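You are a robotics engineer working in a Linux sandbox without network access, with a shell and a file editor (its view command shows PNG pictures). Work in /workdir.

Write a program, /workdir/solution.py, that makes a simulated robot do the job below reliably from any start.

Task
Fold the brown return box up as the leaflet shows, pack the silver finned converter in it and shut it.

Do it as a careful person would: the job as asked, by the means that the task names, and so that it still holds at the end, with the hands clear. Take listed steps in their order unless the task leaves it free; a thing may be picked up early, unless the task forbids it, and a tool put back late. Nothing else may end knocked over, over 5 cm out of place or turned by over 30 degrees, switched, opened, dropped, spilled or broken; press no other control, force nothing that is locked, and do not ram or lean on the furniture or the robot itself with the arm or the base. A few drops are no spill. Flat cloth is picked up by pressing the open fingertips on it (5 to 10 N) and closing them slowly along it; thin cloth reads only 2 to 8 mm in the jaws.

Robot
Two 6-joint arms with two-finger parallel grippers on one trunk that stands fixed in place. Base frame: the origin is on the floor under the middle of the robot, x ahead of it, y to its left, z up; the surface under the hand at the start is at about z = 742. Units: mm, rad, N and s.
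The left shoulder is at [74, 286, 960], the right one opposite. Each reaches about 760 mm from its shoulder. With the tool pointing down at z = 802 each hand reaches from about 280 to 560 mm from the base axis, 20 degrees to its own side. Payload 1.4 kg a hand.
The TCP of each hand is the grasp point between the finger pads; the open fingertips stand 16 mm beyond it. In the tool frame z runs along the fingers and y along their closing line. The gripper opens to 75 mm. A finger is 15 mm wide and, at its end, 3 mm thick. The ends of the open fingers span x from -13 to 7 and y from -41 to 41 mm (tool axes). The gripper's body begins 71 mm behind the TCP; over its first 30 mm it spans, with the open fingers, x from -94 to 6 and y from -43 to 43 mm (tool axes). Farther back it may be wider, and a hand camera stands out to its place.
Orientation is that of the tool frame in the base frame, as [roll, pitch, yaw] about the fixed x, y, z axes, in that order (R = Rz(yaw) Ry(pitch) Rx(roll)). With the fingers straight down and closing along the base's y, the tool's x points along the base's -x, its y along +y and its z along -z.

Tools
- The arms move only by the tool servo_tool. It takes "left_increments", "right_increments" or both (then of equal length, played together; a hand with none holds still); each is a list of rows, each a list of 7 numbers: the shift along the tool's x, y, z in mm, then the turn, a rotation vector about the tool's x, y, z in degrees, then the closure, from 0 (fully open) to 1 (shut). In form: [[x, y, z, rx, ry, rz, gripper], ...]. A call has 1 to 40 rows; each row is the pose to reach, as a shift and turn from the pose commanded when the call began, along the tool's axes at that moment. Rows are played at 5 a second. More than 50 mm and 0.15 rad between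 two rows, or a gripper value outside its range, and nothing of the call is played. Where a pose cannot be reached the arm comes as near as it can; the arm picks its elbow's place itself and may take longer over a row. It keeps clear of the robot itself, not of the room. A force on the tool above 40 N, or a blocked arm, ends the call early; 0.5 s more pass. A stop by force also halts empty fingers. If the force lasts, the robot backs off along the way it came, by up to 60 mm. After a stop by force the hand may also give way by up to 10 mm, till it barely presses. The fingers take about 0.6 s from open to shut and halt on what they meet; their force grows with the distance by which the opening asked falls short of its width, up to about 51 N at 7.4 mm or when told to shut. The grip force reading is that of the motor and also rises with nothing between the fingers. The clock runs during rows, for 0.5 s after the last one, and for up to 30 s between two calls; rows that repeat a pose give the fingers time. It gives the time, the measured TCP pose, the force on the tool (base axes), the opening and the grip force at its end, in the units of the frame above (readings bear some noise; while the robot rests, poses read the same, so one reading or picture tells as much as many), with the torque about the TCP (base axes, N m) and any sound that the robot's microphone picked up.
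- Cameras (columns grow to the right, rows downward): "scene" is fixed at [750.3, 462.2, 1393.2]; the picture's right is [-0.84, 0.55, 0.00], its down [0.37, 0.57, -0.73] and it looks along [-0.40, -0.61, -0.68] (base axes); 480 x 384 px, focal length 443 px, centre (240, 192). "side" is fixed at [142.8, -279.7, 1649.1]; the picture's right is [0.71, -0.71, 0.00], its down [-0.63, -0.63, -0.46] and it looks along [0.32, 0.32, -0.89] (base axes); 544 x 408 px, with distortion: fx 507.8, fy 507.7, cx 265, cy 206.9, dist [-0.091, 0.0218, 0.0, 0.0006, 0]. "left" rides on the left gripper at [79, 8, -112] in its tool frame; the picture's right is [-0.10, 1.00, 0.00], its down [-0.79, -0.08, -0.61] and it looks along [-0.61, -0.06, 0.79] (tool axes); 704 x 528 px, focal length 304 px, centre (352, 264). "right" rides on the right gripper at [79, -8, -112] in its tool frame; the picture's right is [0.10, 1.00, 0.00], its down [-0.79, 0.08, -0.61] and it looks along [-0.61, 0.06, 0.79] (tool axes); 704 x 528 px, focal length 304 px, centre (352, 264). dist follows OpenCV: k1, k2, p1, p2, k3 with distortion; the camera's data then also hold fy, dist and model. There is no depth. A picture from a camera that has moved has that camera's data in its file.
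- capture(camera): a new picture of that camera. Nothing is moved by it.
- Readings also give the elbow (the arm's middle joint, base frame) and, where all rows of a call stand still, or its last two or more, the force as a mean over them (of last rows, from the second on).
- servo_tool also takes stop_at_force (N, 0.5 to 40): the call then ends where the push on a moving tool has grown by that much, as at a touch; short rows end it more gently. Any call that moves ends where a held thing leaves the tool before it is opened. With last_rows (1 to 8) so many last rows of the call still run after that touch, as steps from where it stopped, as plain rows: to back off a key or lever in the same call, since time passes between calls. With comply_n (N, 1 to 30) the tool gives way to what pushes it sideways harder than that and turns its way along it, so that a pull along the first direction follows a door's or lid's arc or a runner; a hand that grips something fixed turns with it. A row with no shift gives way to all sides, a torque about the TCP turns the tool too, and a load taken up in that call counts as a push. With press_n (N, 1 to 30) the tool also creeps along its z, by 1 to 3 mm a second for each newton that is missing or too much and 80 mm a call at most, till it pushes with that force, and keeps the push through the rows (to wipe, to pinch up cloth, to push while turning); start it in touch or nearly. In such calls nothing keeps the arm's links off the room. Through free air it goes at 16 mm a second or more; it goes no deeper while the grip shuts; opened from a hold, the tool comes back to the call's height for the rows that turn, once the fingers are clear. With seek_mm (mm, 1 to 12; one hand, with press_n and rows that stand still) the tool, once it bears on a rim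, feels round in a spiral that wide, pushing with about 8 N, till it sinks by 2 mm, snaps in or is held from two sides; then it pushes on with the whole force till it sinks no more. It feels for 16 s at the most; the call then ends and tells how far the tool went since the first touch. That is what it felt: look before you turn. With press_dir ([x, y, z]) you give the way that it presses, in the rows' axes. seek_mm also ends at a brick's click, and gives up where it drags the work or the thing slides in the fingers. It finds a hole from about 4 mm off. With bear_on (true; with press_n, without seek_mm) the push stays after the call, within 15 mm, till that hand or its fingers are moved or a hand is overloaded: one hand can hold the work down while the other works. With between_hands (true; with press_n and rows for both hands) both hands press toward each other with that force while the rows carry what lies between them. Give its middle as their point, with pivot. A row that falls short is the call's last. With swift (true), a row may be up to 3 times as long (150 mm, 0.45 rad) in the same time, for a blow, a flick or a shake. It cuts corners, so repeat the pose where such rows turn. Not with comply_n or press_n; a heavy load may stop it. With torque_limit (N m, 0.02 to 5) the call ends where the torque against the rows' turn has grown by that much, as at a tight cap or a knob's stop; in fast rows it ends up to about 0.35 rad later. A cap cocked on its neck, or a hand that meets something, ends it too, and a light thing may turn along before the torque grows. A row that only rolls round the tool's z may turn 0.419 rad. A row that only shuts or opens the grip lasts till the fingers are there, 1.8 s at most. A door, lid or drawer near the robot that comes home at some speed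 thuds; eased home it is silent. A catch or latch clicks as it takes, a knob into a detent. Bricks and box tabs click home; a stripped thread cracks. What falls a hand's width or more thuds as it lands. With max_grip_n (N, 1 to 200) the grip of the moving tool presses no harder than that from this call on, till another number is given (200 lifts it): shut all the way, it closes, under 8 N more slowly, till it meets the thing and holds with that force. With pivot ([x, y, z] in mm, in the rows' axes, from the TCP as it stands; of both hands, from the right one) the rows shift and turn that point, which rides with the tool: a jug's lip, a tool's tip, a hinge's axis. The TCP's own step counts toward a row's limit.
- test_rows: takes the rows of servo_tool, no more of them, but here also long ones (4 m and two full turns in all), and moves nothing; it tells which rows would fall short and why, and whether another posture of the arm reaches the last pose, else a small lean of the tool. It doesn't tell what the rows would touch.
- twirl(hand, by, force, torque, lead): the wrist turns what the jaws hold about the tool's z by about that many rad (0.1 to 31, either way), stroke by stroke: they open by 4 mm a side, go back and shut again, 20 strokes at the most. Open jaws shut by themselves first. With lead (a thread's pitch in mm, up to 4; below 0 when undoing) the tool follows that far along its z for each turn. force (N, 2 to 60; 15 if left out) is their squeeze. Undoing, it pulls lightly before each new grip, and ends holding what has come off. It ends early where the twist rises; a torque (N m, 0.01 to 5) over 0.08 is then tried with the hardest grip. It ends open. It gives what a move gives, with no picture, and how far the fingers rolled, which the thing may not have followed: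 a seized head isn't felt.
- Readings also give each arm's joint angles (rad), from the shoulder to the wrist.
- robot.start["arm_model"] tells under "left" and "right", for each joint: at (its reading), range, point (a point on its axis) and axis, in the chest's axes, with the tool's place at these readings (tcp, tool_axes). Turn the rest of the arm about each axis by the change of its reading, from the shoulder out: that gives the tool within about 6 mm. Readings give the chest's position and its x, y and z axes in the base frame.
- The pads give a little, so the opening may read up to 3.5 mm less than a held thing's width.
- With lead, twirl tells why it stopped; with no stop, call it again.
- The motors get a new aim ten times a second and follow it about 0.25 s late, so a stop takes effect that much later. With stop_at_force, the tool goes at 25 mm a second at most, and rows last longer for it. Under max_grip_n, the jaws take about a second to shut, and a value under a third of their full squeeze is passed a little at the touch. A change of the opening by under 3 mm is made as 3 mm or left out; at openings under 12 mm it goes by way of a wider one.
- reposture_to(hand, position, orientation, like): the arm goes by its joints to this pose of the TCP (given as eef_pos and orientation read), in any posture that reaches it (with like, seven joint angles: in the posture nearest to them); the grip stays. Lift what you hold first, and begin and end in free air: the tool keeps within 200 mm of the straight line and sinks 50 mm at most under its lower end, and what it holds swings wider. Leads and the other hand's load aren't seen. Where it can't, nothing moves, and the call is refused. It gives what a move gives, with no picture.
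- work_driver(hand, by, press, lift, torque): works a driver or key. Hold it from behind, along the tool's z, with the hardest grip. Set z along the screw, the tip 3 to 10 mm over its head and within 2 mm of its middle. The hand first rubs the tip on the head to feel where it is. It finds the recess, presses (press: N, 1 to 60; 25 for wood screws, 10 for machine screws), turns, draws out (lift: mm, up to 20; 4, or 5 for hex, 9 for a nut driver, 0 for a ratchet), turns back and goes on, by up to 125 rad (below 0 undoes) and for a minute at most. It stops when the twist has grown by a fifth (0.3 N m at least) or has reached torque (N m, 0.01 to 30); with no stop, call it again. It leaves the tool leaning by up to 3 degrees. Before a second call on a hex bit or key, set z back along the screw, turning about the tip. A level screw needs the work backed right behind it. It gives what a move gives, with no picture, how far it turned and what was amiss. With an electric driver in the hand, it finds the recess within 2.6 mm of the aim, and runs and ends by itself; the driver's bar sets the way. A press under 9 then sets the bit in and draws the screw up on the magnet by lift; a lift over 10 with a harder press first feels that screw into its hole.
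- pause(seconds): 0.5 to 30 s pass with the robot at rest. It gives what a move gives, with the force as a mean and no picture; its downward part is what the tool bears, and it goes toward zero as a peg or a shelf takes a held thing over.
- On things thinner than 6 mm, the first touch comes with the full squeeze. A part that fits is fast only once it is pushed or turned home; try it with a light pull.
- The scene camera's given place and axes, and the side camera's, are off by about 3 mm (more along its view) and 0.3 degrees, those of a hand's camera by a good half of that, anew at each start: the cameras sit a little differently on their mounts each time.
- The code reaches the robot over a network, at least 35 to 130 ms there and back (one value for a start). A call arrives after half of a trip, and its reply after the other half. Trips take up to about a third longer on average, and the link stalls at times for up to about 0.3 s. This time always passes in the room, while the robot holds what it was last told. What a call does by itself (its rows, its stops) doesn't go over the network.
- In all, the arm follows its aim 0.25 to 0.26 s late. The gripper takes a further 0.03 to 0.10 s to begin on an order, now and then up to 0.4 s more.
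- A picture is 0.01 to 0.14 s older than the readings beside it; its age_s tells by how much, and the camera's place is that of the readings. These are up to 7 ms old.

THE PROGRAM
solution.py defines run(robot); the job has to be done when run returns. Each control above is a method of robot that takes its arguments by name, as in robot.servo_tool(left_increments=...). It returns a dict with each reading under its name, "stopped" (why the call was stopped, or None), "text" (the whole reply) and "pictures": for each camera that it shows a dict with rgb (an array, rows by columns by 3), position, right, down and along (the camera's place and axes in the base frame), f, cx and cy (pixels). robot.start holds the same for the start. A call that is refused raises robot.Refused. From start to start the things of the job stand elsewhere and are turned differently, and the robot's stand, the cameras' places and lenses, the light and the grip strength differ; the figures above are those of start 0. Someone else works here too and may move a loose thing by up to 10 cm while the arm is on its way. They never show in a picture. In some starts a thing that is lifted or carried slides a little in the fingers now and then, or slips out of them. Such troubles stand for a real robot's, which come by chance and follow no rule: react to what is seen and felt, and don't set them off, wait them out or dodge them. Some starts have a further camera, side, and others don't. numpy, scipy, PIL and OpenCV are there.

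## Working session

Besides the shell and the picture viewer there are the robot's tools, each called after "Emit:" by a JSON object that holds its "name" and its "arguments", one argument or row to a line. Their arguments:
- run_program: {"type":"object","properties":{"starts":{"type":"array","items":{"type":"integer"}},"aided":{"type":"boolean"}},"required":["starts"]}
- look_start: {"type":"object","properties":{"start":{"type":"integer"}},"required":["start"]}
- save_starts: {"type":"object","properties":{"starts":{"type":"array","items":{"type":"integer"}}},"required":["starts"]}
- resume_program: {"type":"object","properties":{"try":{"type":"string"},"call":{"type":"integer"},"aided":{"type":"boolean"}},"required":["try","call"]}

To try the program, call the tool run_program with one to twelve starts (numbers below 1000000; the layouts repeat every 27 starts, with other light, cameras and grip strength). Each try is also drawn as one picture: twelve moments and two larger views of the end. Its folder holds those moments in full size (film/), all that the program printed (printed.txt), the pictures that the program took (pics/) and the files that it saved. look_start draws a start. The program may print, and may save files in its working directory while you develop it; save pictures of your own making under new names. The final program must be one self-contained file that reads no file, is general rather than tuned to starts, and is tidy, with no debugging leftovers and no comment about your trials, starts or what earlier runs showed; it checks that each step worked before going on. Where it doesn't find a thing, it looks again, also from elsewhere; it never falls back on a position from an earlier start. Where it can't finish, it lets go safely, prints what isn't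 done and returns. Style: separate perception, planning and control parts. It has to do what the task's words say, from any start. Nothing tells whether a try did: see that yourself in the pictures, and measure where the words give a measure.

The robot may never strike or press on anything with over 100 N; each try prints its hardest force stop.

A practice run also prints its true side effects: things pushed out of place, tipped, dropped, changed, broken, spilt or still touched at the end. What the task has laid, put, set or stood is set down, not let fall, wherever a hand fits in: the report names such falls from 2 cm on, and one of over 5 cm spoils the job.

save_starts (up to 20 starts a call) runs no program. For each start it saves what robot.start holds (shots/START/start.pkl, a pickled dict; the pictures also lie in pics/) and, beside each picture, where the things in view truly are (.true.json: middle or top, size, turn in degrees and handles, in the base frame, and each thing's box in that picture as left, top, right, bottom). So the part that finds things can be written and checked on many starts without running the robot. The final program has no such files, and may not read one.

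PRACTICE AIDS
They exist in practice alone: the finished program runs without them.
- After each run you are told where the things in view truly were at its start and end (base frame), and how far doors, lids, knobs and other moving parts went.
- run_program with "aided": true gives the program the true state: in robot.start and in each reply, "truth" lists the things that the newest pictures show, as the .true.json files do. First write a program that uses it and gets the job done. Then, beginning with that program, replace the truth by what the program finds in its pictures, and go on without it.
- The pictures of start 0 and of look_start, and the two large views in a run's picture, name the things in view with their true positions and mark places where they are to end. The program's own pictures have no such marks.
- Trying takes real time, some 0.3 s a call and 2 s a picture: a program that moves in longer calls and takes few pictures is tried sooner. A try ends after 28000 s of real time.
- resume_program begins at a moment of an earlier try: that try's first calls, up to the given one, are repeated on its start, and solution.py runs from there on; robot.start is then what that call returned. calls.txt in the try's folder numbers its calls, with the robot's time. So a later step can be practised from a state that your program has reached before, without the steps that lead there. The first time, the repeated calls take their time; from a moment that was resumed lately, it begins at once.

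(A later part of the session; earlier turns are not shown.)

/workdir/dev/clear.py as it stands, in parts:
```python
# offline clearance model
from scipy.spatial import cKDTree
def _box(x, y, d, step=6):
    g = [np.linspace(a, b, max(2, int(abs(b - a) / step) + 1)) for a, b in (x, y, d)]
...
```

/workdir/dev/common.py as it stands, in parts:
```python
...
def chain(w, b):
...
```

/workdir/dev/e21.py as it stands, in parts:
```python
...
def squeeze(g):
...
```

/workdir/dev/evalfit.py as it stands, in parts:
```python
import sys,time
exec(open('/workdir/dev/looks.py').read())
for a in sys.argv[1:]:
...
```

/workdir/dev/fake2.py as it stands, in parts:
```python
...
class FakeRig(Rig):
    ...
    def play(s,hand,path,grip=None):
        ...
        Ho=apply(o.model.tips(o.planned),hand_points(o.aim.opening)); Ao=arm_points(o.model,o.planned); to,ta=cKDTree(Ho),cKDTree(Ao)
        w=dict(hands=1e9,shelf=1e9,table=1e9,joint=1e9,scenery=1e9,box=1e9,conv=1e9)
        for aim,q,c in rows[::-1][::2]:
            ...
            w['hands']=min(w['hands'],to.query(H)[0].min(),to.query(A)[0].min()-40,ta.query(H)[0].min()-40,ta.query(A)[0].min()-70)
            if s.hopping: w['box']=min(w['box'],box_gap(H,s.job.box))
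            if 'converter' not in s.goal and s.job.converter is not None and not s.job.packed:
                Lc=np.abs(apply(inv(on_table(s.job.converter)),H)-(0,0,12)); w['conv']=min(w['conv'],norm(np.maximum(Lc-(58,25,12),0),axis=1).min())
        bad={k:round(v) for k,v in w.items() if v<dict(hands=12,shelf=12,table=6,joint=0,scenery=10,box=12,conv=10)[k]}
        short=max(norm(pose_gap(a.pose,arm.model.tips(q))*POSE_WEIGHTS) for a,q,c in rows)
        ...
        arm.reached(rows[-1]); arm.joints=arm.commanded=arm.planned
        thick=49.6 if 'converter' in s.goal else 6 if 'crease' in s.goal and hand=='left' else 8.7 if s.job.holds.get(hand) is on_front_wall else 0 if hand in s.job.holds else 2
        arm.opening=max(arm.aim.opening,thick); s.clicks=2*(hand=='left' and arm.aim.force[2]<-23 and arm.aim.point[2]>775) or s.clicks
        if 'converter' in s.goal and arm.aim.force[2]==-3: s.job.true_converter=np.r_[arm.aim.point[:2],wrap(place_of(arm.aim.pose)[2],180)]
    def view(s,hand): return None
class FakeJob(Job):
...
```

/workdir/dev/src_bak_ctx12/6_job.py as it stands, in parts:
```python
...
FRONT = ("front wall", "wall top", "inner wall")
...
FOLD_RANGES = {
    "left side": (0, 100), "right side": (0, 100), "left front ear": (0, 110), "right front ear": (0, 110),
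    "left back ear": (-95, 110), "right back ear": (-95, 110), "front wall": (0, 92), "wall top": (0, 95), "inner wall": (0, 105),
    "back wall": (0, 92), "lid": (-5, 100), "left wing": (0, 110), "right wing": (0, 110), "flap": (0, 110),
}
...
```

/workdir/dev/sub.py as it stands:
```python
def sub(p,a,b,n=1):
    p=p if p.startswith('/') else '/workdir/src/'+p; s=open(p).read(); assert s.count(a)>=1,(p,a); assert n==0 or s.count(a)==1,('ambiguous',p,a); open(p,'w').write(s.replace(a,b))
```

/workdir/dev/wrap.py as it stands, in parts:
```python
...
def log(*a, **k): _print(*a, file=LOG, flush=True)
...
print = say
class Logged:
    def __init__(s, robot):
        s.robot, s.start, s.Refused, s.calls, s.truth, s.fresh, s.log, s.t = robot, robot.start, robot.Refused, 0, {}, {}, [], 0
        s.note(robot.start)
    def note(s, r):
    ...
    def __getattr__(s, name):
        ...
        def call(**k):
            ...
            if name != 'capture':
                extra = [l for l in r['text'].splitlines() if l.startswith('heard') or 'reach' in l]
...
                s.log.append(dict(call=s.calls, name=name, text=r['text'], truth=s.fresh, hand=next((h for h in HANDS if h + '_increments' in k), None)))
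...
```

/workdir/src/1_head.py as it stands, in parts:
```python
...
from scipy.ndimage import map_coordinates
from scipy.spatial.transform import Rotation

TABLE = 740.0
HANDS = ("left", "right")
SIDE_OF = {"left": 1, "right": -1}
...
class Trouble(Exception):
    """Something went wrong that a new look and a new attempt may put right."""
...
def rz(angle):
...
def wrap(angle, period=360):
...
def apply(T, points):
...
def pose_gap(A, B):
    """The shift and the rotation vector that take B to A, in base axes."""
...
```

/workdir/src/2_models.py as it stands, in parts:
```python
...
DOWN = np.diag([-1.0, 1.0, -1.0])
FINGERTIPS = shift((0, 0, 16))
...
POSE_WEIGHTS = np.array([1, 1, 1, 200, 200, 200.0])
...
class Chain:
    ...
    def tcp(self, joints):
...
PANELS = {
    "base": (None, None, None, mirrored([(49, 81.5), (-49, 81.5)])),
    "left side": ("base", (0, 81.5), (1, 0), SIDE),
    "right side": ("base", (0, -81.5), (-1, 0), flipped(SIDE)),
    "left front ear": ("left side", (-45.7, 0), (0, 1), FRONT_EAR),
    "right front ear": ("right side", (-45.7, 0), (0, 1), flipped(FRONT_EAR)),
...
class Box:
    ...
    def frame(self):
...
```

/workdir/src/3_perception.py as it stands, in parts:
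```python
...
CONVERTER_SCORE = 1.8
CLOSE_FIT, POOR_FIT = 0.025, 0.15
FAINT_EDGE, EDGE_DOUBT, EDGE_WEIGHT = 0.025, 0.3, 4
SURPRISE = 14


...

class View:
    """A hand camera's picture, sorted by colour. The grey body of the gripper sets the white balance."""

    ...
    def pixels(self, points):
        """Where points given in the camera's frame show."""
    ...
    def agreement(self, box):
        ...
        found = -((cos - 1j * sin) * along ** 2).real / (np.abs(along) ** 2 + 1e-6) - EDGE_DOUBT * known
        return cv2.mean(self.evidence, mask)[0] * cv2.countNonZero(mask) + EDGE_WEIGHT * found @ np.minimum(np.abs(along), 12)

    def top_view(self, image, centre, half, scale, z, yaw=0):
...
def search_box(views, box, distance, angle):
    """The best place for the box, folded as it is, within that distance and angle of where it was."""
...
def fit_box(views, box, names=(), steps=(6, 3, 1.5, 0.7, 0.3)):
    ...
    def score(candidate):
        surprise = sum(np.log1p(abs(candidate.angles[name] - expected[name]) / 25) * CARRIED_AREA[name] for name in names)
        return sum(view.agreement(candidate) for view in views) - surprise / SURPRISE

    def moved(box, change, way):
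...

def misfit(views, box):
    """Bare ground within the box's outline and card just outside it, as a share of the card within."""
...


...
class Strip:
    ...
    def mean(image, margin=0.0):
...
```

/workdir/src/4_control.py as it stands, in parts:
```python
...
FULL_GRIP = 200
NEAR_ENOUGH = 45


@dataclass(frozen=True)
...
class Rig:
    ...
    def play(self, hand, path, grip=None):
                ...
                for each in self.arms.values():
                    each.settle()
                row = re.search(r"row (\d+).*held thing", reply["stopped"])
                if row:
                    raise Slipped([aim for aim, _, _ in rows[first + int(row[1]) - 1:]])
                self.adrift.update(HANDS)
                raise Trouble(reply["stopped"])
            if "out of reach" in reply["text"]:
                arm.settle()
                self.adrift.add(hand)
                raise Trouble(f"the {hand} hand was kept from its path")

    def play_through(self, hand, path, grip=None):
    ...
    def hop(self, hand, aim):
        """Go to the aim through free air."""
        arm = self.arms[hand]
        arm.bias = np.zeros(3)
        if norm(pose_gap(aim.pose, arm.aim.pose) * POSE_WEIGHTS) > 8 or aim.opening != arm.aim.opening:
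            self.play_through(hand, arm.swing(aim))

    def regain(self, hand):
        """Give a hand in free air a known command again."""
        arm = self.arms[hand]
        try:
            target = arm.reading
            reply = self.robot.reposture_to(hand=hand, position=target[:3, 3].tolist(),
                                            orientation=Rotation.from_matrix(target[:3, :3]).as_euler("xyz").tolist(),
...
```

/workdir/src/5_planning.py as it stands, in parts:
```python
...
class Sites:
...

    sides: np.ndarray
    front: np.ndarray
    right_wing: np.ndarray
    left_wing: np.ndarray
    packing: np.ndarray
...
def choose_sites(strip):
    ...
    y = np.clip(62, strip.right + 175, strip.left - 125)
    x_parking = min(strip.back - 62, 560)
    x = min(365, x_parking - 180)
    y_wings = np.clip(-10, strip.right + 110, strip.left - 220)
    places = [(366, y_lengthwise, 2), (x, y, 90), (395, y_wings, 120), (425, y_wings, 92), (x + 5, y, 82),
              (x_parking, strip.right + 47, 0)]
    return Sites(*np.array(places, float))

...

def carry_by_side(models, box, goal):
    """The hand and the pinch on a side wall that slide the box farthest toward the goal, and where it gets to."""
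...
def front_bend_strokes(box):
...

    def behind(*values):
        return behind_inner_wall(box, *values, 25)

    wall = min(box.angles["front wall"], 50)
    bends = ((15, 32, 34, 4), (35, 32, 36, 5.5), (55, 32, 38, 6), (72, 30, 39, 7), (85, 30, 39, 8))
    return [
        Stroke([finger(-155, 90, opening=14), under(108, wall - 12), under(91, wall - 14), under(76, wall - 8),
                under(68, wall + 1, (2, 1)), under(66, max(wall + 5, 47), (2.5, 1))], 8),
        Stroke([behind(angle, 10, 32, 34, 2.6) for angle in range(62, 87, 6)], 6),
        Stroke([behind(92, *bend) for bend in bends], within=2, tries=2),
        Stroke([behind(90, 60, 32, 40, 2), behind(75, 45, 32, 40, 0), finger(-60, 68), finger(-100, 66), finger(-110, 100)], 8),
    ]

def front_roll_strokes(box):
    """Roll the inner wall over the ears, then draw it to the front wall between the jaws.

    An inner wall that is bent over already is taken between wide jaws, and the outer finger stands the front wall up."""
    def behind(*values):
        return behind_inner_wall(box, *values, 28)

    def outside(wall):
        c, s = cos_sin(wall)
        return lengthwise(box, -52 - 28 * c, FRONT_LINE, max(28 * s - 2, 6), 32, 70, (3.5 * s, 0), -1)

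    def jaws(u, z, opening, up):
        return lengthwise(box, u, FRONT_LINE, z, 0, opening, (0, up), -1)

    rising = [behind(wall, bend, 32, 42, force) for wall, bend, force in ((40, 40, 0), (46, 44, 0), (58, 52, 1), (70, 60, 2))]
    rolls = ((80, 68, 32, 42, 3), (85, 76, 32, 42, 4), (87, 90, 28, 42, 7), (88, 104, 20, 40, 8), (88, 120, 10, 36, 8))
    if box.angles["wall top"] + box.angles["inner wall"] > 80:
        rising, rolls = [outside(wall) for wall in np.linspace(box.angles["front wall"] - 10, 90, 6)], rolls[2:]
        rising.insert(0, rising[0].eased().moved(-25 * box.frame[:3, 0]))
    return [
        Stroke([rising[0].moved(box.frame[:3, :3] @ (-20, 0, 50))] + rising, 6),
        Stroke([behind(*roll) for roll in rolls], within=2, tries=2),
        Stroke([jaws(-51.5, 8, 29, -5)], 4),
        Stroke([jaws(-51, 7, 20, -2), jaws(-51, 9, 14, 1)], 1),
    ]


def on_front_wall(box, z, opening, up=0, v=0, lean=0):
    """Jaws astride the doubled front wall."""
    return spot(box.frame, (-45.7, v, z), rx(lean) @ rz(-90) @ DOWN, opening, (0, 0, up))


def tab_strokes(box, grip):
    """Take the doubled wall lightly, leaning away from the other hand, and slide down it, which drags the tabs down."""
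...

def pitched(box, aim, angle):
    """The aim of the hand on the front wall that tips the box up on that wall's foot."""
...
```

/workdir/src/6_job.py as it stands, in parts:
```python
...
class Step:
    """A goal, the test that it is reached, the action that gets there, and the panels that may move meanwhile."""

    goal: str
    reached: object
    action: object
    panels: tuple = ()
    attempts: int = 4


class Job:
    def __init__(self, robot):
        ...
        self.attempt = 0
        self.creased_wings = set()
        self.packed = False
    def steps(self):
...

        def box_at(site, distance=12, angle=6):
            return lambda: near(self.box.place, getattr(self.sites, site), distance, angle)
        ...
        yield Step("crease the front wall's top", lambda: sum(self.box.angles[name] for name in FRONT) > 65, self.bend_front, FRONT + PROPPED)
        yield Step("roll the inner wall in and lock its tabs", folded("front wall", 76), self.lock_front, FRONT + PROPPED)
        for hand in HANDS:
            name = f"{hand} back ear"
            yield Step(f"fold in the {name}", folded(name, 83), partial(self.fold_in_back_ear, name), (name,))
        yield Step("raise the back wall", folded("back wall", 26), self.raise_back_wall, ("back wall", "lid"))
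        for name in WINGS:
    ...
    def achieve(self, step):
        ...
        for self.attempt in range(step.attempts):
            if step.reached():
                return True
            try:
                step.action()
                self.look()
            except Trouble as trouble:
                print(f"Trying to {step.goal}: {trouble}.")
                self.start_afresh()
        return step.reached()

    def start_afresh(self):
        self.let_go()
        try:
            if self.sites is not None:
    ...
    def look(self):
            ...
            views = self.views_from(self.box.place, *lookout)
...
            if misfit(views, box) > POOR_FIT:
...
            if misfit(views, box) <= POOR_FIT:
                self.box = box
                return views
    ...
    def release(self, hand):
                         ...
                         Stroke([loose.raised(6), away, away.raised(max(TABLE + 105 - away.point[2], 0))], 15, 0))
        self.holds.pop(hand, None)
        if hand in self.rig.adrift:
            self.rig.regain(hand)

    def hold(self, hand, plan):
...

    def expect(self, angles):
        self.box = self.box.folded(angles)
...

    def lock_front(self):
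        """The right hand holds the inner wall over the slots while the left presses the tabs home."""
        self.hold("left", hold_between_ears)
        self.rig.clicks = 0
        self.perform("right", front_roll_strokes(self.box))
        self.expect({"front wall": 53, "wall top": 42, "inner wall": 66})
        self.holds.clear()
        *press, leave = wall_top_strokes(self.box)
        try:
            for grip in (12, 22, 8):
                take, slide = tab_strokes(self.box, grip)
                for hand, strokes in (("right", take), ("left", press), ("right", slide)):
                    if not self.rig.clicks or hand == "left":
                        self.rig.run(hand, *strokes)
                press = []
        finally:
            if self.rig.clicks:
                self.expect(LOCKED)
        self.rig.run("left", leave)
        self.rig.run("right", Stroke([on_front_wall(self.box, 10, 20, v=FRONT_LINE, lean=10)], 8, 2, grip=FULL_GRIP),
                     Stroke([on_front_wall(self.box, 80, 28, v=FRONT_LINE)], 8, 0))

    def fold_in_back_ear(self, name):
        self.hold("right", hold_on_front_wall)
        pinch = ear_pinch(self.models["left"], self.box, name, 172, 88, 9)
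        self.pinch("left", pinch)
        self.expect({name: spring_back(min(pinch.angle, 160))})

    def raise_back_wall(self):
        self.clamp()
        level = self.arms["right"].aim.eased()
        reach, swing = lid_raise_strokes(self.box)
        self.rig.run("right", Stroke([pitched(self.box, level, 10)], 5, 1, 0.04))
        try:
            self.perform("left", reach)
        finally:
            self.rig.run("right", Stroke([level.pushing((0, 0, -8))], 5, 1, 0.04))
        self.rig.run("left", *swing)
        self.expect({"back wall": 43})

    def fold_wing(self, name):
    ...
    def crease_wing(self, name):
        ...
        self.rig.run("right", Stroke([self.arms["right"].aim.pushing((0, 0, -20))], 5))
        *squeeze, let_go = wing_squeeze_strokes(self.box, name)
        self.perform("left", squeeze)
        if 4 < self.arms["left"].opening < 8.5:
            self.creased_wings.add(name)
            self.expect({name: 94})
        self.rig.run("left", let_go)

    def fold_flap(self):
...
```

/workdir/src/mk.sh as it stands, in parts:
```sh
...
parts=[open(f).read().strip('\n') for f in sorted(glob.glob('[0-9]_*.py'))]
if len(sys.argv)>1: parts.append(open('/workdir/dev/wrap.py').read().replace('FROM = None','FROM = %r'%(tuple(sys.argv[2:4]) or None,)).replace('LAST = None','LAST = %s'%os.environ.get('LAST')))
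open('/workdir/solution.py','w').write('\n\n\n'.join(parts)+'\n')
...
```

```bash
cd /workdir
python3 - <<'P'
import sys; sys.path.insert(0,'/workdir/dev')
from sub import sub
sub('1_head.py','from scipy.spatial.transform','from scipy.spatial import cKDTree\nfrom scipy.spatial.transform')
sub('3_perception.py','''        return cv2.mean(self.evidence, mask)[0] * cv2.countNonZero(mask) + EDGE_WEIGHT * found @ np.minimum(np.abs(along), 12)
''','''        return cv2.mean(self.evidence, mask)[0] * cv2.countNonZero(mask) + EDGE_WEIGHT * found @ shares(pixels, np.abs(along))
''')
sub('3_perception.py','''class View:''','''def shares(pixels, lengths, sigma=3.0):
    """The length of edge that each pixel stands for, so that edges which fall together count once."""
    i, j = cKDTree(pixels).query_pairs(3 * sigma, output_type="ndarray").T
    overlap = np.exp(-0.5 * ((pixels[i] - pixels[j]) ** 2).sum(1) / sigma ** 2)
    crowd = lengths + np.bincount(np.r_[i, j], np.r_[overlap * lengths[j], overlap * lengths[i]], len(pixels))
    return lengths / np.maximum(crowd / (sigma * np.sqrt(2 * np.pi)), 1)


class View:''')
sub('3_perception.py','0.025, 0.3, 4\nSURPRISE = 14','0.025, 0.3, 9\nSURPRISE = 35')
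P
export OMP_NUM_THREADS=1; R="069_start39:0:46 069_start53 069_start36:0:42 069_start33 069_start41:0:40"; (python3 dev/evalfit.py $R CHANGED=1 NOEXP=1 SHOW=12 > /tmp/e1 2>&1 &  python3 dev/evalfit.py $R CHANGED=1 SHOW=7 > /tmp/e2 2>&1; wait); cat /tmp/e1; echo; cat /tmp/e2
```

```text
39 24 misfit 0.015 rs 73/81(72) rbe -33/-46(-1)
39 36 misfit 0.012 fw 64/53(34) wt 13/33(6)
39 37 misfit 0.005 iw 68/100(4)
53 28 misfit 0.008 fw 36/27(1) wt 4/22(0)
53 33 misfit 0.016 wt 74/51(19) iw 2/27(0)
53 39 misfit 0.018 wt 62/47(17) iw 40/55(15)
36 32 misfit 0.019 fw 69/52(36) wt 5/33(3) iw 1/8(1)
33 17 misfit 0.008 rfe 0/85(0)
33 29 misfit 0.011 fw 65/53(37) wt 13/31(3)
33 36 misfit 0.015 iw 28/39(8) rs 46/66(83)
41 28 misfit 0.014 lfe -1/46(-1)
41 36 misfit 0.013 fw 64/52(33) wt 10/31(10)
41 37 misfit 0.015 fw 83/53(52) wt 36/53(31) iw 9/52(4)
time 1.96
ls n38 0.6,7.2 (old 1.2,2.9) | rs n26 0.6,8.3 (old 2.2,5.6) | rfe n5 0.8,51.2 (old 3.4,3.4) | rbe n17 1.5,9.4 (old 1.8,8.4) | lfe n9 0.6,11.1 (old 3.3,3.5) | lbe n30 1.0,7.9 (old 1.8,10.6) | fw n21 2.7,12.0 (old 1.0,2.8) | wt n21 7.7,21.0 (old 5.4,26.5) | iw n15 4.9,29.0 (old 11.9,43.3) | bw n2 3.3,3.9 (old 40.0,41.7) | lid n2 4.2,4.4 (old 48.6,50.0)

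39 37 misfit 0.006 iw 67/100(98)
53 28 misfit 0.007 fw 36/27(36) wt 5/22(2)
53 29 misfit 0.007 wt 11/20(33)
53 33 misfit 0.016 wt 43/51(42) iw 36/27(66)
53 39 misfit 0.018 wt 58/47(42) iw 44/55(66)
36 21 misfit 0.006 rs 75/83(80) rbe -66/-72(-70)
36 41 misfit 0.011 bw 8/-0(43) lid 40/50(-0)
33 14 misfit 0.009 rs 68/61(69)
33 30 misfit 0.012 fw 60/54(53) wt 32/52(42) iw 21/6(66)
33 33 misfit 0.010 wt 8/54(42) iw 56/8(66)
33 36 misfit 0.013 wt 42/53(42) iw 47/39(66) rs 54/66(60)
33 39 misfit 0.012 fw 58/54(53) wt 5/14(42)
time 1.94
ls n38 0.6,2.5 (old 1.2,2.9) | rs n26 0.9,4.9 (old 2.2,5.6) | rfe n5 0.8,2.8 (old 3.4,3.4) | rbe n17 1.4,2.5 (old 1.8,8.4) | lfe n9 0.3,1.3 (old 3.3,3.5) | lbe n30 1.1,2.9 (old 1.8,10.6) | fw n21 1.2,4.3 (old 1.0,2.8) | wt n21 4.1,16.6 (old 5.4,26.5) | iw n15 3.8,25.1 (old 11.9,43.3) | bw n2 6.1,7.8 (old 40.0,41.7) | lid n2 7.1,9.2 (old 48.6,50.0)
```

```bash
cd /workdir; python3 - <<'P'
import sys; sys.path.insert(0,'/workdir/dev')
from sub import sub
# perception thresholds
sub('3_perception.py','CLOSE_FIT, POOR_FIT = 0.025, 0.15\nFAINT_EDGE, EDGE_DOUBT, EDGE_WEIGHT = 0.025, 0.3, 9\nSURPRISE = 35\n',
 'CLOSE_FIT, FAIR_FIT, POOR_FIT = 0.025, 0.04, 0.08\nFAINT_EDGE, EDGE_DOUBT, EDGE_WEIGHT = 0.025, 0.3, 9\nSURPRISE_WEIGHT = 0.03\n')
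sub('3_perception.py','- surprise / SURPRISE','- SURPRISE_WEIGHT * surprise')
sub('3_perception.py','''def misfit(views, box):''','''def find_box(views, box, names):
    """The box as the views show it, or None. Unless it fits where it was, it is sought all round, and other panels may have moved."""
    found = fit_box(views, box, names)
    if misfit(views, found) > FAIR_FIT:
        found = min(found, fit_box(views, search_box(views, box, 130, 60), names), key=partial(misfit, views))
    if misfit(views, found) > FAIR_FIT:
        others = fit_box(views, found, {*names, "back wall", "lid", *(name for name in PANELS if abs(box.angles[name]) > 10)})
        found = others if misfit(views, others) < 0.7 * misfit(views, found) else found
    return found if misfit(views, found) <= POOR_FIT else None


def misfit(views, box):''')
sub('3_perception.py','''{*names, "back wall", "lid", *(name for name in PANELS if abs(box.angles[name]) > 10)})''','''[name for name in FOLD_RANGES if name in (*names, "lid") or abs(box.angles[name]) > 10])''')
# control
sub('4_control.py','''                    each.settle()
                row = re.search(r"row (\\d+).*held thing", reply["stopped"])
                if row:
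                    raise Slipped([aim for aim, _, _ in rows[first + int(row[1]) - 1:]])
                self.adrift.update(HANDS)
                raise Trouble(reply["stopped"])
            if "out of reach" in reply["text"]:
                arm.settle()
                self.adrift.add(hand)
                raise Trouble(f"the {hand} hand was kept from its path")
''','''                    each.settle()
                self.adrift.update(HANDS)
                row = re.search(r"row (\\d+).*held thing", reply["stopped"])
                if row:
                    raise Slipped([aim for aim, _, _ in rows[first + int(row[1]) - 1:]])
                raise Trouble(reply["stopped"])
            if "out of reach" in reply["text"]:
                self.adrift.add(hand)
                if norm(arm.shortfall(arm.aim)) > 30:
                    raise Trouble(f"the {hand} hand was kept from its path")
''')
sub('4_control.py','''        """Go to the aim through free air."""
        arm = self.arms[hand]
        arm.bias = np.zeros(3)
        if norm(pose_gap(aim.pose, arm.aim.pose) * POSE_WEIGHTS) > 8 or aim.opening != arm.aim.opening:
            self.play_through(hand, arm.swing(aim))

    def regain(self, hand):
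        """Give a hand in free air a known command again."""
''','''        """Go to the aim through free air."""
        arm = self.arms[hand]
        arm.bias = np.zeros(3)
        for _ in range(2):
            if hand in self.adrift or norm(arm.shortfall(arm.aim)) > ASTRAY:
                self.regain(hand)
            if norm(pose_gap(aim.pose, arm.aim.pose) * POSE_WEIGHTS) > 8 or aim.opening != arm.aim.opening:
                self.play_through(hand, arm.swing(aim))

    def regain(self, hand):
        """Give a hand in free air a known command again, which a stop under load leaves in doubt."""
''')
sub('4_control.py','NEAR_ENOUGH = 45\n','NEAR_ENOUGH = 45\nASTRAY = 14\n')
# planning
sub('5_planning.py','''    front: np.ndarray
''','''    front: np.ndarray
    back: np.ndarray
''')
sub('5_planning.py','''    x_parking = min(strip.back - 62, 560)
    x = min(365, x_parking - 180)
    y_wings = np.clip(-10, strip.right + 110, strip.left - 220)
    places = [(366, y_lengthwise, 2), (x, y, 90), (395, y_wings, 120), (425, y_wings, 92), (x + 5, y, 82),
              (x_parking, strip.right + 47, 0)]
''','''    x_props_on_bench = max(385, strip.front + 125)
    x_parking = np.clip(x_props_on_bench + 148, 560, None).clip(None, strip.back - 62)
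    y_wings = np.clip(-10, strip.right + 128, strip.left - 220)
    places = [(366, y_lengthwise, 2), (x_props_on_bench, y, 90), (385, y, 90), (395, y_wings, 120), (425, y_wings, 92), (375, y, 82),
              (x_parking, strip.right + 47, 0)]
''')
sub('5_planning.py','x_parking = np.clip(x_props_on_bench + 148, 560, None).clip(None, strip.back - 62)','x_parking = min(max(560, x_props_on_bench + 148), strip.back - 62)')
sub('5_planning.py','''def carry_by_side(''','''def ear_squeeze_strokes(box, name):
    """Open jaws astride the side wall sweep its back ear up to it and squeeze the crease; the last stroke lets go."""
    side = SIDE_OF[name.split()[0]]

    def jaws(u, opening, z=17, push=0, outside=6):
        return spot(box.frame, (u, side * (83 + outside - opening / 2), z), rz(180) @ DOWN, opening, (-push, 0, 0))

    return [
        Stroke([jaws(72, 42, 85), jaws(72, 42, 52), jaws(70, 42)], 15),
        Stroke([jaws(48, 42), jaws(32, 36, push=1), jaws(20, 26, push=1.5), jaws(17, 20, push=1)], 5),
        Stroke([jaws(17, 0, outside=-3)], 5, 5),
        Stroke([jaws(17, 24)] * 2 + [jaws(20, 24, 48), jaws(20, 24, 85)], 12, 0),
    ]


def carry_by_side(''')
sub('5_planning.py','''    def behind(*values):
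        return behind_inner_wall(box, *values, 25)

    wall = min(box.angles["front wall"], 50)
    bends = ((15, 32, 34, 4), (35, 32, 36, 5.5), (55, 32, 38, 6), (72, 30, 39, 7), (85, 30, 39, 8))
''','''    behind = partial(behind_inner_wall, box)
    wall, bent = min(box.angles["front wall"], 50), np.clip(box.angles["wall top"] + box.angles["inner wall"], 5, 30)
    bends = ((bent + 8, 32, 34, 4, 18), (40, 32, 36, 5.5, 22), (55, 32, 38, 6, 25), (72, 30, 39, 7, 25), (85, 30, 39, 8, 25))
''')
sub('5_planning.py','''        Stroke([behind(angle, 10, 32, 34, 2.6) for angle in range(62, 87, 6)], 6),
''','''        Stroke([behind(angle, bent + 5, 32, 34, 2.6, 15) for angle in range(62, 87, 6)], 6),
''')
sub('5_planning.py','behind(90, 60, 32, 40, 2), behind(75, 45, 32, 40, 0)','behind(90, 60, 32, 40, 2, 25), behind(75, 45, 32, 40, 0, 25)')
s=open('src/5_planning.py').read()
a=s.index('def front_roll_strokes'); b=s.index('def on_front_wall')
s=s[:a]+'''def front_roll_strokes(box):
    """Roll the inner wall over the ears and down into the box, so that the doubled wall comes between the jaws."""
    def behind(*values):
        return behind_inner_wall(box, *values, 28)

    bent = box.angles["wall top"] + box.angles["inner wall"]
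    if bent < 75:
        rising = ((40, 40, 0), (46, 44, 0), (58, 52, 1), (70, 60, 2))
        rolls = ((80, 68, 32, 42, 3), (85, 76, 32, 42, 4), (87, 90, 28, 42, 7), (88, 104, 20, 40, 8), (88, 120, 10, 36, 8))
    else:
        rising = ((48, bent - 30, 0), (52, bent - 10, 0), (58, bent, 0.5))
        rolls = ((70, max(bent, 95), 30, 42, 1.5), (82, max(bent, 108), 22, 40, 3), (88, max(bent, 125), 10, 36, 4))
    rising = [behind(wall, bend, 32, 42, force) for wall, bend, force in rising]
    return [
        Stroke([rising[0].moved(box.frame[:3, :3] @ (-20, 0, 50))] + rising, 6),
        Stroke([behind(*roll) for roll in rolls], within=2, tries=2),
        Stroke([lengthwise(box, -51.5, FRONT_LINE, 6, 0, 29, (0, -6), -1)], 4),
    ]


def front_squeeze_strokes(box):
    """Draw the inner wall to the front wall by its very edge, and lift it as the tabs come over the base."""
    def jaws(z, opening, up):
        return lengthwise(box, -51, FRONT_LINE, z, 0, opening, (0, up), -1)

    return [Stroke([jaws(5, 23, -4), jaws(5, 18, -3), jaws(7, 14, 0)], 1),
            Stroke([on_front_wall(box, 16, 14, 4, FRONT_LINE, 10)], 3, 0, 0.06),
            Stroke([on_front_wall(box, 18, 0, 3, FRONT_LINE, 10)], rest=5, grip=35)]


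'''+s[b:]
a=s.index('def tab_strokes'); b=s.index('def pitched')
s=s[:a]+'''def tab_strokes(box, grip, afresh):
    """Hold the doubled wall lightly, leaning away from the other hand, and slide down it, which drags the tabs down."""
    def jaws(z, opening, up):
        return on_front_wall(box, z, opening, up, FRONT_LINE, 10)

    again = [Stroke([jaws(8, 15, 3), jaws(20, 15, 4)], 3, grip=FULL_GRIP), Stroke([jaws(18, 0, 2)], rest=5, grip=35)]
    take = again * afresh + [Stroke([jaws(18, 0, 0)], rest=2, grip=grip)]
    return take, [Stroke([jaws(18 - k, 0, -2 * k) for k in range(1, 13)], rest=2), Stroke([jaws(6, 0, -push) for push in (16, 8, 0)])]


def wall_top_strokes(box):
    """The left finger's flared edge comes across the doubled wall's top and presses on it; the last stroke takes it away."""
    def bar(u, z, force=0, v=55):
        return spot(box.frame, (u, v, z), facing(192, 55) @ rz(-122), 0, (0, 0, -force))

    return [
        Stroke([bar(35, 90, v=45), bar(-25, 62)], 15, 0),
        Stroke([bar(-50, 52)], within=2, tries=2),
        Stroke([bar(-50, 43), *(bar(-50, 41, force) for force in range(4, 25, 4))], 3, 2),
        Stroke([bar(-50, 41, 12), bar(-50, 42), bar(-46, 56), bar(35, 85, v=65)], 10, 0),
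    ]


'''+s[b:]
open('src/5_planning.py','w').write(s)
# job
sub('6_job.py','''            box = fit_box(views, self.box, self.watched)
            if misfit(views, box) > POOR_FIT:
                box = fit_box(views, search_box(views, self.box, 130, 60), self.watched)
            if misfit(views, box) <= POOR_FIT:
''','''            box = find_box(views, self.box, self.watched)
            if box is not None:
''')
s=open('src/6_job.py').read()
a=s.index('    def lock_front'); b=s.index('    def raise_back_wall')
s=s[:a]+'''    def lock_front(self):
        """The right hand holds the inner wall over the slots while the left presses the tabs home."""
        right = self.arms["right"]
        self.hold("left", hold_between_ears)
        self.rig.clicks = 0
        self.perform("right", front_roll_strokes(self.box))
        if right.tips()[2, 3] > TABLE + 27:
            self.expect({"front wall": 53, "wall top": 50, "inner wall": 15})
            raise Trouble("the inner wall does not pass the ears")
        self.expect({"front wall": 53, "wall top": 50, "inner wall": 55})
        self.rig.run("right", *front_squeeze_strokes(self.box))
        if not 6 < right.opening < 15:
            raise Trouble("the doubled wall is not between the fingers")
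        self.holds.clear()
        self.rig.run("left", lift_stroke(self.arms["left"].aim))
        *press, leave = wall_top_strokes(self.box)
        for turn, grip in enumerate((12, 22, 8)):
            take, slide = tab_strokes(self.box, grip, turn > 0)
            if not self.rig.clicks:
                self.rig.run("right", *take)
            if turn == 0:
                self.perform("left", press)
            if self.rig.clicks < 2:
                self.rig.run("right", *slide)
        if self.rig.clicks:
            self.expect(LOCKED)
        self.rig.run("left", leave)
        self.rig.run("right", Stroke([on_front_wall(self.box, 10, 20, v=FRONT_LINE, lean=10)], 8, 2, grip=FULL_GRIP))
        self.release("right")

    def fold_in_back_ear(self, name):
        self.hold("right", hold_on_front_wall)
        pinch = ear_pinch(self.models["left"], self.box, name, 150, 88, 9)
        self.pinch("left", pinch)
        self.expect({name: spring_back(pinch.angle)})

    def crease_back_ear(self, name):
        self.hold("right", hold_on_front_wall)
        self.squeeze(name, ear_squeeze_strokes(self.box, name))

'''+s[b:]
s=s.replace('''        *squeeze, let_go = wing_squeeze_strokes(self.box, name)
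        self.perform("left", squeeze)
        if 4 < self.arms["left"].opening < 8.5:
            self.creased_wings.add(name)
            self.expect({name: 94})
        self.rig.run("left", let_go)
''','''        self.squeeze(name, wing_squeeze_strokes(self.box, name))
''')
s=s.replace('''    def expect(self, angles):''','''    def squeeze(self, name, strokes):
        """The left hand squeezes a crease flat, which two layers of card between its fingers confirm."""
        self.perform("left", strokes[:-1])
        if 4 < self.arms["left"].opening < 9.5:
            self.creased.add(name)
            self.expect({name: 94})
        self.rig.run("left", strokes[-1])

    def expect(self, angles):''')
s=s.replace('self.creased_wings','self.creased')
s=s.replace('''        def box_at(site''','''        def creased(name):
            return lambda: name in self.creased and self.box.angles[name] > 80

        def box_at(site''')
s=s.replace('lambda name=name: name in self.creased, partial','creased(name), partial')
s=s.replace('''folded("front wall", 76), self.lock_front, FRONT + PROPPED)
        for hand in HANDS:
            name = f"{hand} back ear"
            yield Step(f"fold in the {name}", folded(name, 83), partial(self.fold_in_back_ear, name), (name,))
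''','''folded("front wall", 76), self.lock_front, FRONT + PROPPED, 5, LOCKED)
        yield Step("draw the box within reach", box_at("back", 16, 8), lambda: self.move_box_by_clamp(self.sites.back))
        for hand in HANDS:
            name = f"{hand} back ear"
            yield Step(f"fold in the {name}", folded(name, 62), partial(self.fold_in_back_ear, name), (name,))
            yield Step(f"crease the {name}", creased(name), partial(self.crease_back_ear, name), (name,))
''')
s=s.replace('''    """A goal, the test that it is reached, the action that gets there, and the panels that may move meanwhile."""
''','''    """A goal, the test that it is reached, the action that gets there, and the panels that may move meanwhile.

    `fixes` are the angles that the box's make settles once the goal is reached."""
''').replace('''    attempts: int = 4
''','''    attempts: int = 4
    fixes: dict = field(default_factory=dict)
''')
s=s.replace('''            if step.reached():
                return True
            try:
                step.action()
                self.look()
            except Trouble as trouble:
                print(f"Trying to {step.goal}: {trouble}.")
                self.start_afresh()
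        return step.reached()
''','''            if step.reached():
                break
            try:
                step.action()
                self.look()
            except Trouble as trouble:
                print(f"Trying to {step.goal}: {trouble}.")
                self.start_afresh()
        if not step.reached():
            return False
        self.expect(step.fixes)
        return True
''')
s=s.replace('''        self.holds.pop(hand, None)
        if hand in self.rig.adrift:
            self.rig.regain(hand)
''','''        self.holds.pop(hand, None)
''')
open('src/6_job.py','w').write(s)
w=open('dev/wrap.py').read().replace('creased_wings','creased')
w=w.replace('''extra = [l for l in r['text'].splitlines() if l.startswith('heard') or 'reach' in l]
                if extra: log('   call', s.calls, extra[0][:130])''','''extra = [l for l in r['text'].splitlines() if l.strip() and not re.match(r'(time_s|(left|right)_[a-z_ ]*|chest [a-z]*|truth):', l) and l != r.get('stopped')]
                for l in extra:
                    key = re.sub(r'[-0-9.]+', '', l)[:60]; s.said[key] = s.said.get(key, 0) + 1
                    if s.said[key] < 6: log('   call', s.calls, l[:260])''').replace("s.note(robot.start)","s.said = {}; s.note(robot.start)",1)
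open('dev/wrap.py','w').write(w)
f=open('dev/fake2.py').read()
f=f.replace("w=dict(hands=1e9,","w=dict(cmd=1e9,hands=1e9,").replace("dict(hands=12,","dict(cmd=12,hands=12,").replace("            if s.hopping:","            Hc=apply(arm.model.chain.tcp(c)@FINGERTIPS,L); w['cmd']=min(w['cmd'],np.hypot(np.maximum(Hc[:,0]-165,0),np.maximum(Hc[:,2]-855,0)).min())\n            if s.hopping:")
f=f.replace("8.7 if s.job.holds.get(hand) is on_front_wall else","8.7 if s.job.holds.get(hand) is on_front_wall or ('roll' in s.goal and hand=='right') else").replace("6 if 'crease' in s.goal and hand=='left'","6 if 'crease' in s.goal and hand=='left' and 'front' not in s.goal")
f=f.replace("    def view(s,hand)","    def regain(s,hand): pass\n    def view(s,hand)")
open('dev/fake2.py','w').write(f)
P
export OMP_NUM_THREADS=1; (python3 dev/fake2.py 6 4 0 26 > /tmp/e1 2>&1 &  python3 dev/fake2.py 25 8 2 23 > /tmp/e2 2>&1; wait); cat /tmp/e1 /tmp/e2 | cut -c1-220
```

```text
start 6 [300, -100]
   !! fold up the right side {'lead': (-118, 'rrun', [0, -114, 22]), 'dq': (-0.3, 'rrun', [0, -116, 0])}
   !! roll the inner wall in and l {'short': (-31, 'rrun', [-46, 4, 105]), 'lead': (-117, 'lrun', [-50, 55, 41]), 'dq': (-0.29, 'lrun', [-50, 55, 41])}
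   !! draw the box within reach {'short': (-5, 'rhop', [-46, 0, 85])}
   !! fold in the left back ear {'lead': (-118, 'rrun', [-35, -10, 40]), 'dq': (-0.26, 'rrun', [-35, -10, 40])}
   !! crease the right back ear {'hands': (3, 'lrun', [17, -79, 17])}
   !! fold the left wing {'box': (12, 'lhop', [148, 114, 107])}
   !! fold the flap {'lead': (-117, 'rrun', [-35, -10, 40]), 'dq': (-0.26, 'rrun', [-35, -10, 40])}
   !! pack the converter {'scenery': (8, 'rrun', [-98, -223, 5])}
   !! shut the lid {'lead': (-117, 'rrun', [-35, -10, 40]), 'dq': (-0.26, 'rrun', [-35, -10, 40])}
start 4 [150, -100]
   !! fold up the right side {'lead': (-118, 'rrun', [0, -114, 22]), 'dq': (-0.3, 'rrun', [0, -117, 0])}
   !! turn the box crosswise {'short': (-7, 'lrun', [119, -21, 72])}
   !! roll the inner wall in and l {'short': (-8, 'rrun', [-46, 4, 105])}
   !! fold in the left back ear {'conv': (0, 'rrun', [-35, -10, 40]), 'lead': (-118, 'rrun', [-35, -10, 40]), 'dq': (-0.26, 'rrun', [-35, -10, 40])}
   !! crease the right back ear {'hands': (3, 'lrun', [17, -79, 17])}
   !! raise the back wall {'conv': (0, 'rrun', [-35, -10, 40])}
   !! fold the left wing {'box': (12, 'lhop', [148, 114, 107])}
   !! fold the flap {'lead': (-117, 'rrun', [-35, -10, 40]), 'dq': (-0.26, 'rrun', [-35, -10, 40])}
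   !! shut the lid {'lead': (-117, 'rrun', [-35, -10, 40]), 'dq': (-0.26, 'rrun', [-35, -10, 40])}
start 0 [200, -250]
   !! fold in the left back ear {'lead': (-118, 'rrun', [-35, -10, 40]), 'dq': (-0.28, 'rrun', [-35, -10, 40])}
   !! crease the right back ear {'hands': (3, 'lrun', [17, -79, 17])}
   !! fold the left wing {'box': (5, 'lhop', [148, 114, 107])}
   !! fold the flap {'lead': (-118, 'rrun', [-35, -10, 40]), 'dq': (-0.25, 'rrun', [-35, -10, 40])}
   !! shut the lid {'lead': (-118, 'rrun', [-35, -10, 40]), 'dq': (-0.25, 'rrun', [-35, -10, 40])}
start 26 [150, -50]
   !! fold up the right side {'lead': (-118, 'rrun', [0, -117, 0]), 'dq': (-0.32, 'rrun', [0, -117, 0])}
   !! fold in the left front ear {'lead': (-116, 'rrun', [150, -72, 3]), 'dq': (-0.13, 'rrun', [150, -72, 3])}
   !! roll the inner wall in and l {'short': (-28, 'rrun', [-46, 4, 105])}
   !! fold in the left back ear {'conv': (0, 'rrun', [-35, -10, 40]), 'lead': (-117, 'rrun', [-35, -10, 40]), 'dq': (-0.21, 'rrun', [-35, -10, 40])}
   !! crease the right back ear {'hands': (3, 'lrun', [17, -79, 17])}
   !! raise the back wall {'conv': (0, 'rrun', [-35, -10, 40]), 'short': (-15, 'rrun', [-46, 0, 52])}
   !! fold the flap {'lead': (-117, 'rrun', [-35, -10, 40]), 'dq': (-0.25, 'rrun', [-35, -10, 40])}
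   !! shut the lid {'lead': (-117, 'rrun', [-35, -10, 40]), 'dq': (-0.25, 'rrun', [-35, -10, 40])}
start 25 [250, -200]
   !! fold up the right side {'lead': (-118, 'rrun', [0, -114, 22]), 'dq': (-0.3, 'rrun', [0, -116, 0])}
   !! roll the inner wall in and l {'short': (-4, 'rrun', [-46, 4, 105])}
   !! fold in the left back ear {'lead': (-118, 'rrun', [-35, -10, 40]), 'dq': (-0.28, 'rrun', [-35, -10, 40])}
   !! crease the right back ear {'hands': (3, 'lrun', [17, -79, 17])}
   !! fold the left wing {'box': (8, 'lhop', [148, 114, 107])}
   !! fold the flap {'lead': (-117, 'rrun', [-35, -10, 40]), 'dq': (-0.25, 'rrun', [-35, -10, 40])}
   !! shut the lid {'lead': (-117, 'rrun', [-35, -10, 40]), 'dq': (-0.25, 'rrun', [-35, -10, 40])}
start 8 [150, -150]
   !! fold up the right side {'lead': (-118, 'rrun', [0, -114, 22]), 'dq': (-0.3, 'rrun', [0, -117, 0])}
   !! roll the inner wall in and l {'short': (-4, 'rrun', [-46, 4, 105])}
   !! fold in the left back ear {'conv': (4, 'rrun', [-35, -10, 40]), 'lead': (-118, 'rrun', [-35, -10, 40]), 'dq': (-0.28, 'rrun', [-35, -10, 40])}
   !! crease the right back ear {'hands': (3, 'lrun', [17, -79, 17])}
   !! raise the back wall {'conv': (4, 'rrun', [-35, -10, 40]), 'scenery': (0, 'lrun', [232, 0, 18])}
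   !! fold the left wing {'box': (8, 'lhop', [148, 114, 107])}
   !! fold the flap {'lead': (-117, 'rrun', [-35, -10, 40]), 'dq': (-0.25, 'rrun', [-35, -10, 40])}
   !! shut the lid {'lead': (-117, 'rrun', [-35, -10, 40]), 'dq': (-0.25, 'rrun', [-35, -10, 40]), 'scenery': (7, 'lrun', [155, 10, 18])}
start 2 [250, -150]
   !! fold up the right side {'lead': (-118, 'rrun', [0, -114, 22]), 'dq': (-0.3, 'rrun', [0, -117, 0])}
   !! roll the inner wall in and l {'short': (-4, 'rrun', [-46, 4, 105])}
   !! fold in the left back ear {'lead': (-118, 'rrun', [-35, -10, 40]), 'dq': (-0.28, 'rrun', [-35, -10, 40])}
   !! crease the right back ear {'hands': (3, 'lrun', [17, -79, 17])}
   !! fold the left wing {'box': (8, 'lhop', [148, 114, 107])}
   !! fold the flap {'lead': (-117, 'rrun', [-35, -10, 40]), 'dq': (-0.25, 'rrun', [-35, -10, 40])}
   !! shut the lid {'lead': (-117, 'rrun', [-35, -10, 40]), 'dq': (-0.25, 'rrun', [-35, -10, 40])}
start 23 [200, -100]
   !! fold up the right side {'lead': (-118, 'rrun', [0, -114, 22]), 'dq': (-0.3, 'rrun', [0, -116, 0])}
   !! turn the box crosswise {'short': (-7, 'lrun', [119, -21, 72])}
   !! roll the inner wall in and l {'short': (-8, 'rrun', [-46, 4, 105])}
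   !! fold in the left back ear {'lead': (-118, 'rrun', [-35, -10, 40]), 'dq': (-0.26, 'rrun', [-35, -10, 40])}
   !! crease the right back ear {'hands': (3, 'lrun', [17, -79, 17])}
   !! fold the left wing {'box': (12, 'lhop', [148, 114, 107])}
   !! fold the flap {'lead': (-117, 'rrun', [-35, -10, 40]), 'dq': (-0.26, 'rrun', [-35, -10, 40])}
   !! shut the lid {'lead': (-117, 'rrun', [-35, -10, 40]), 'dq': (-0.26, 'rrun', [-35, -10, 40])}
```

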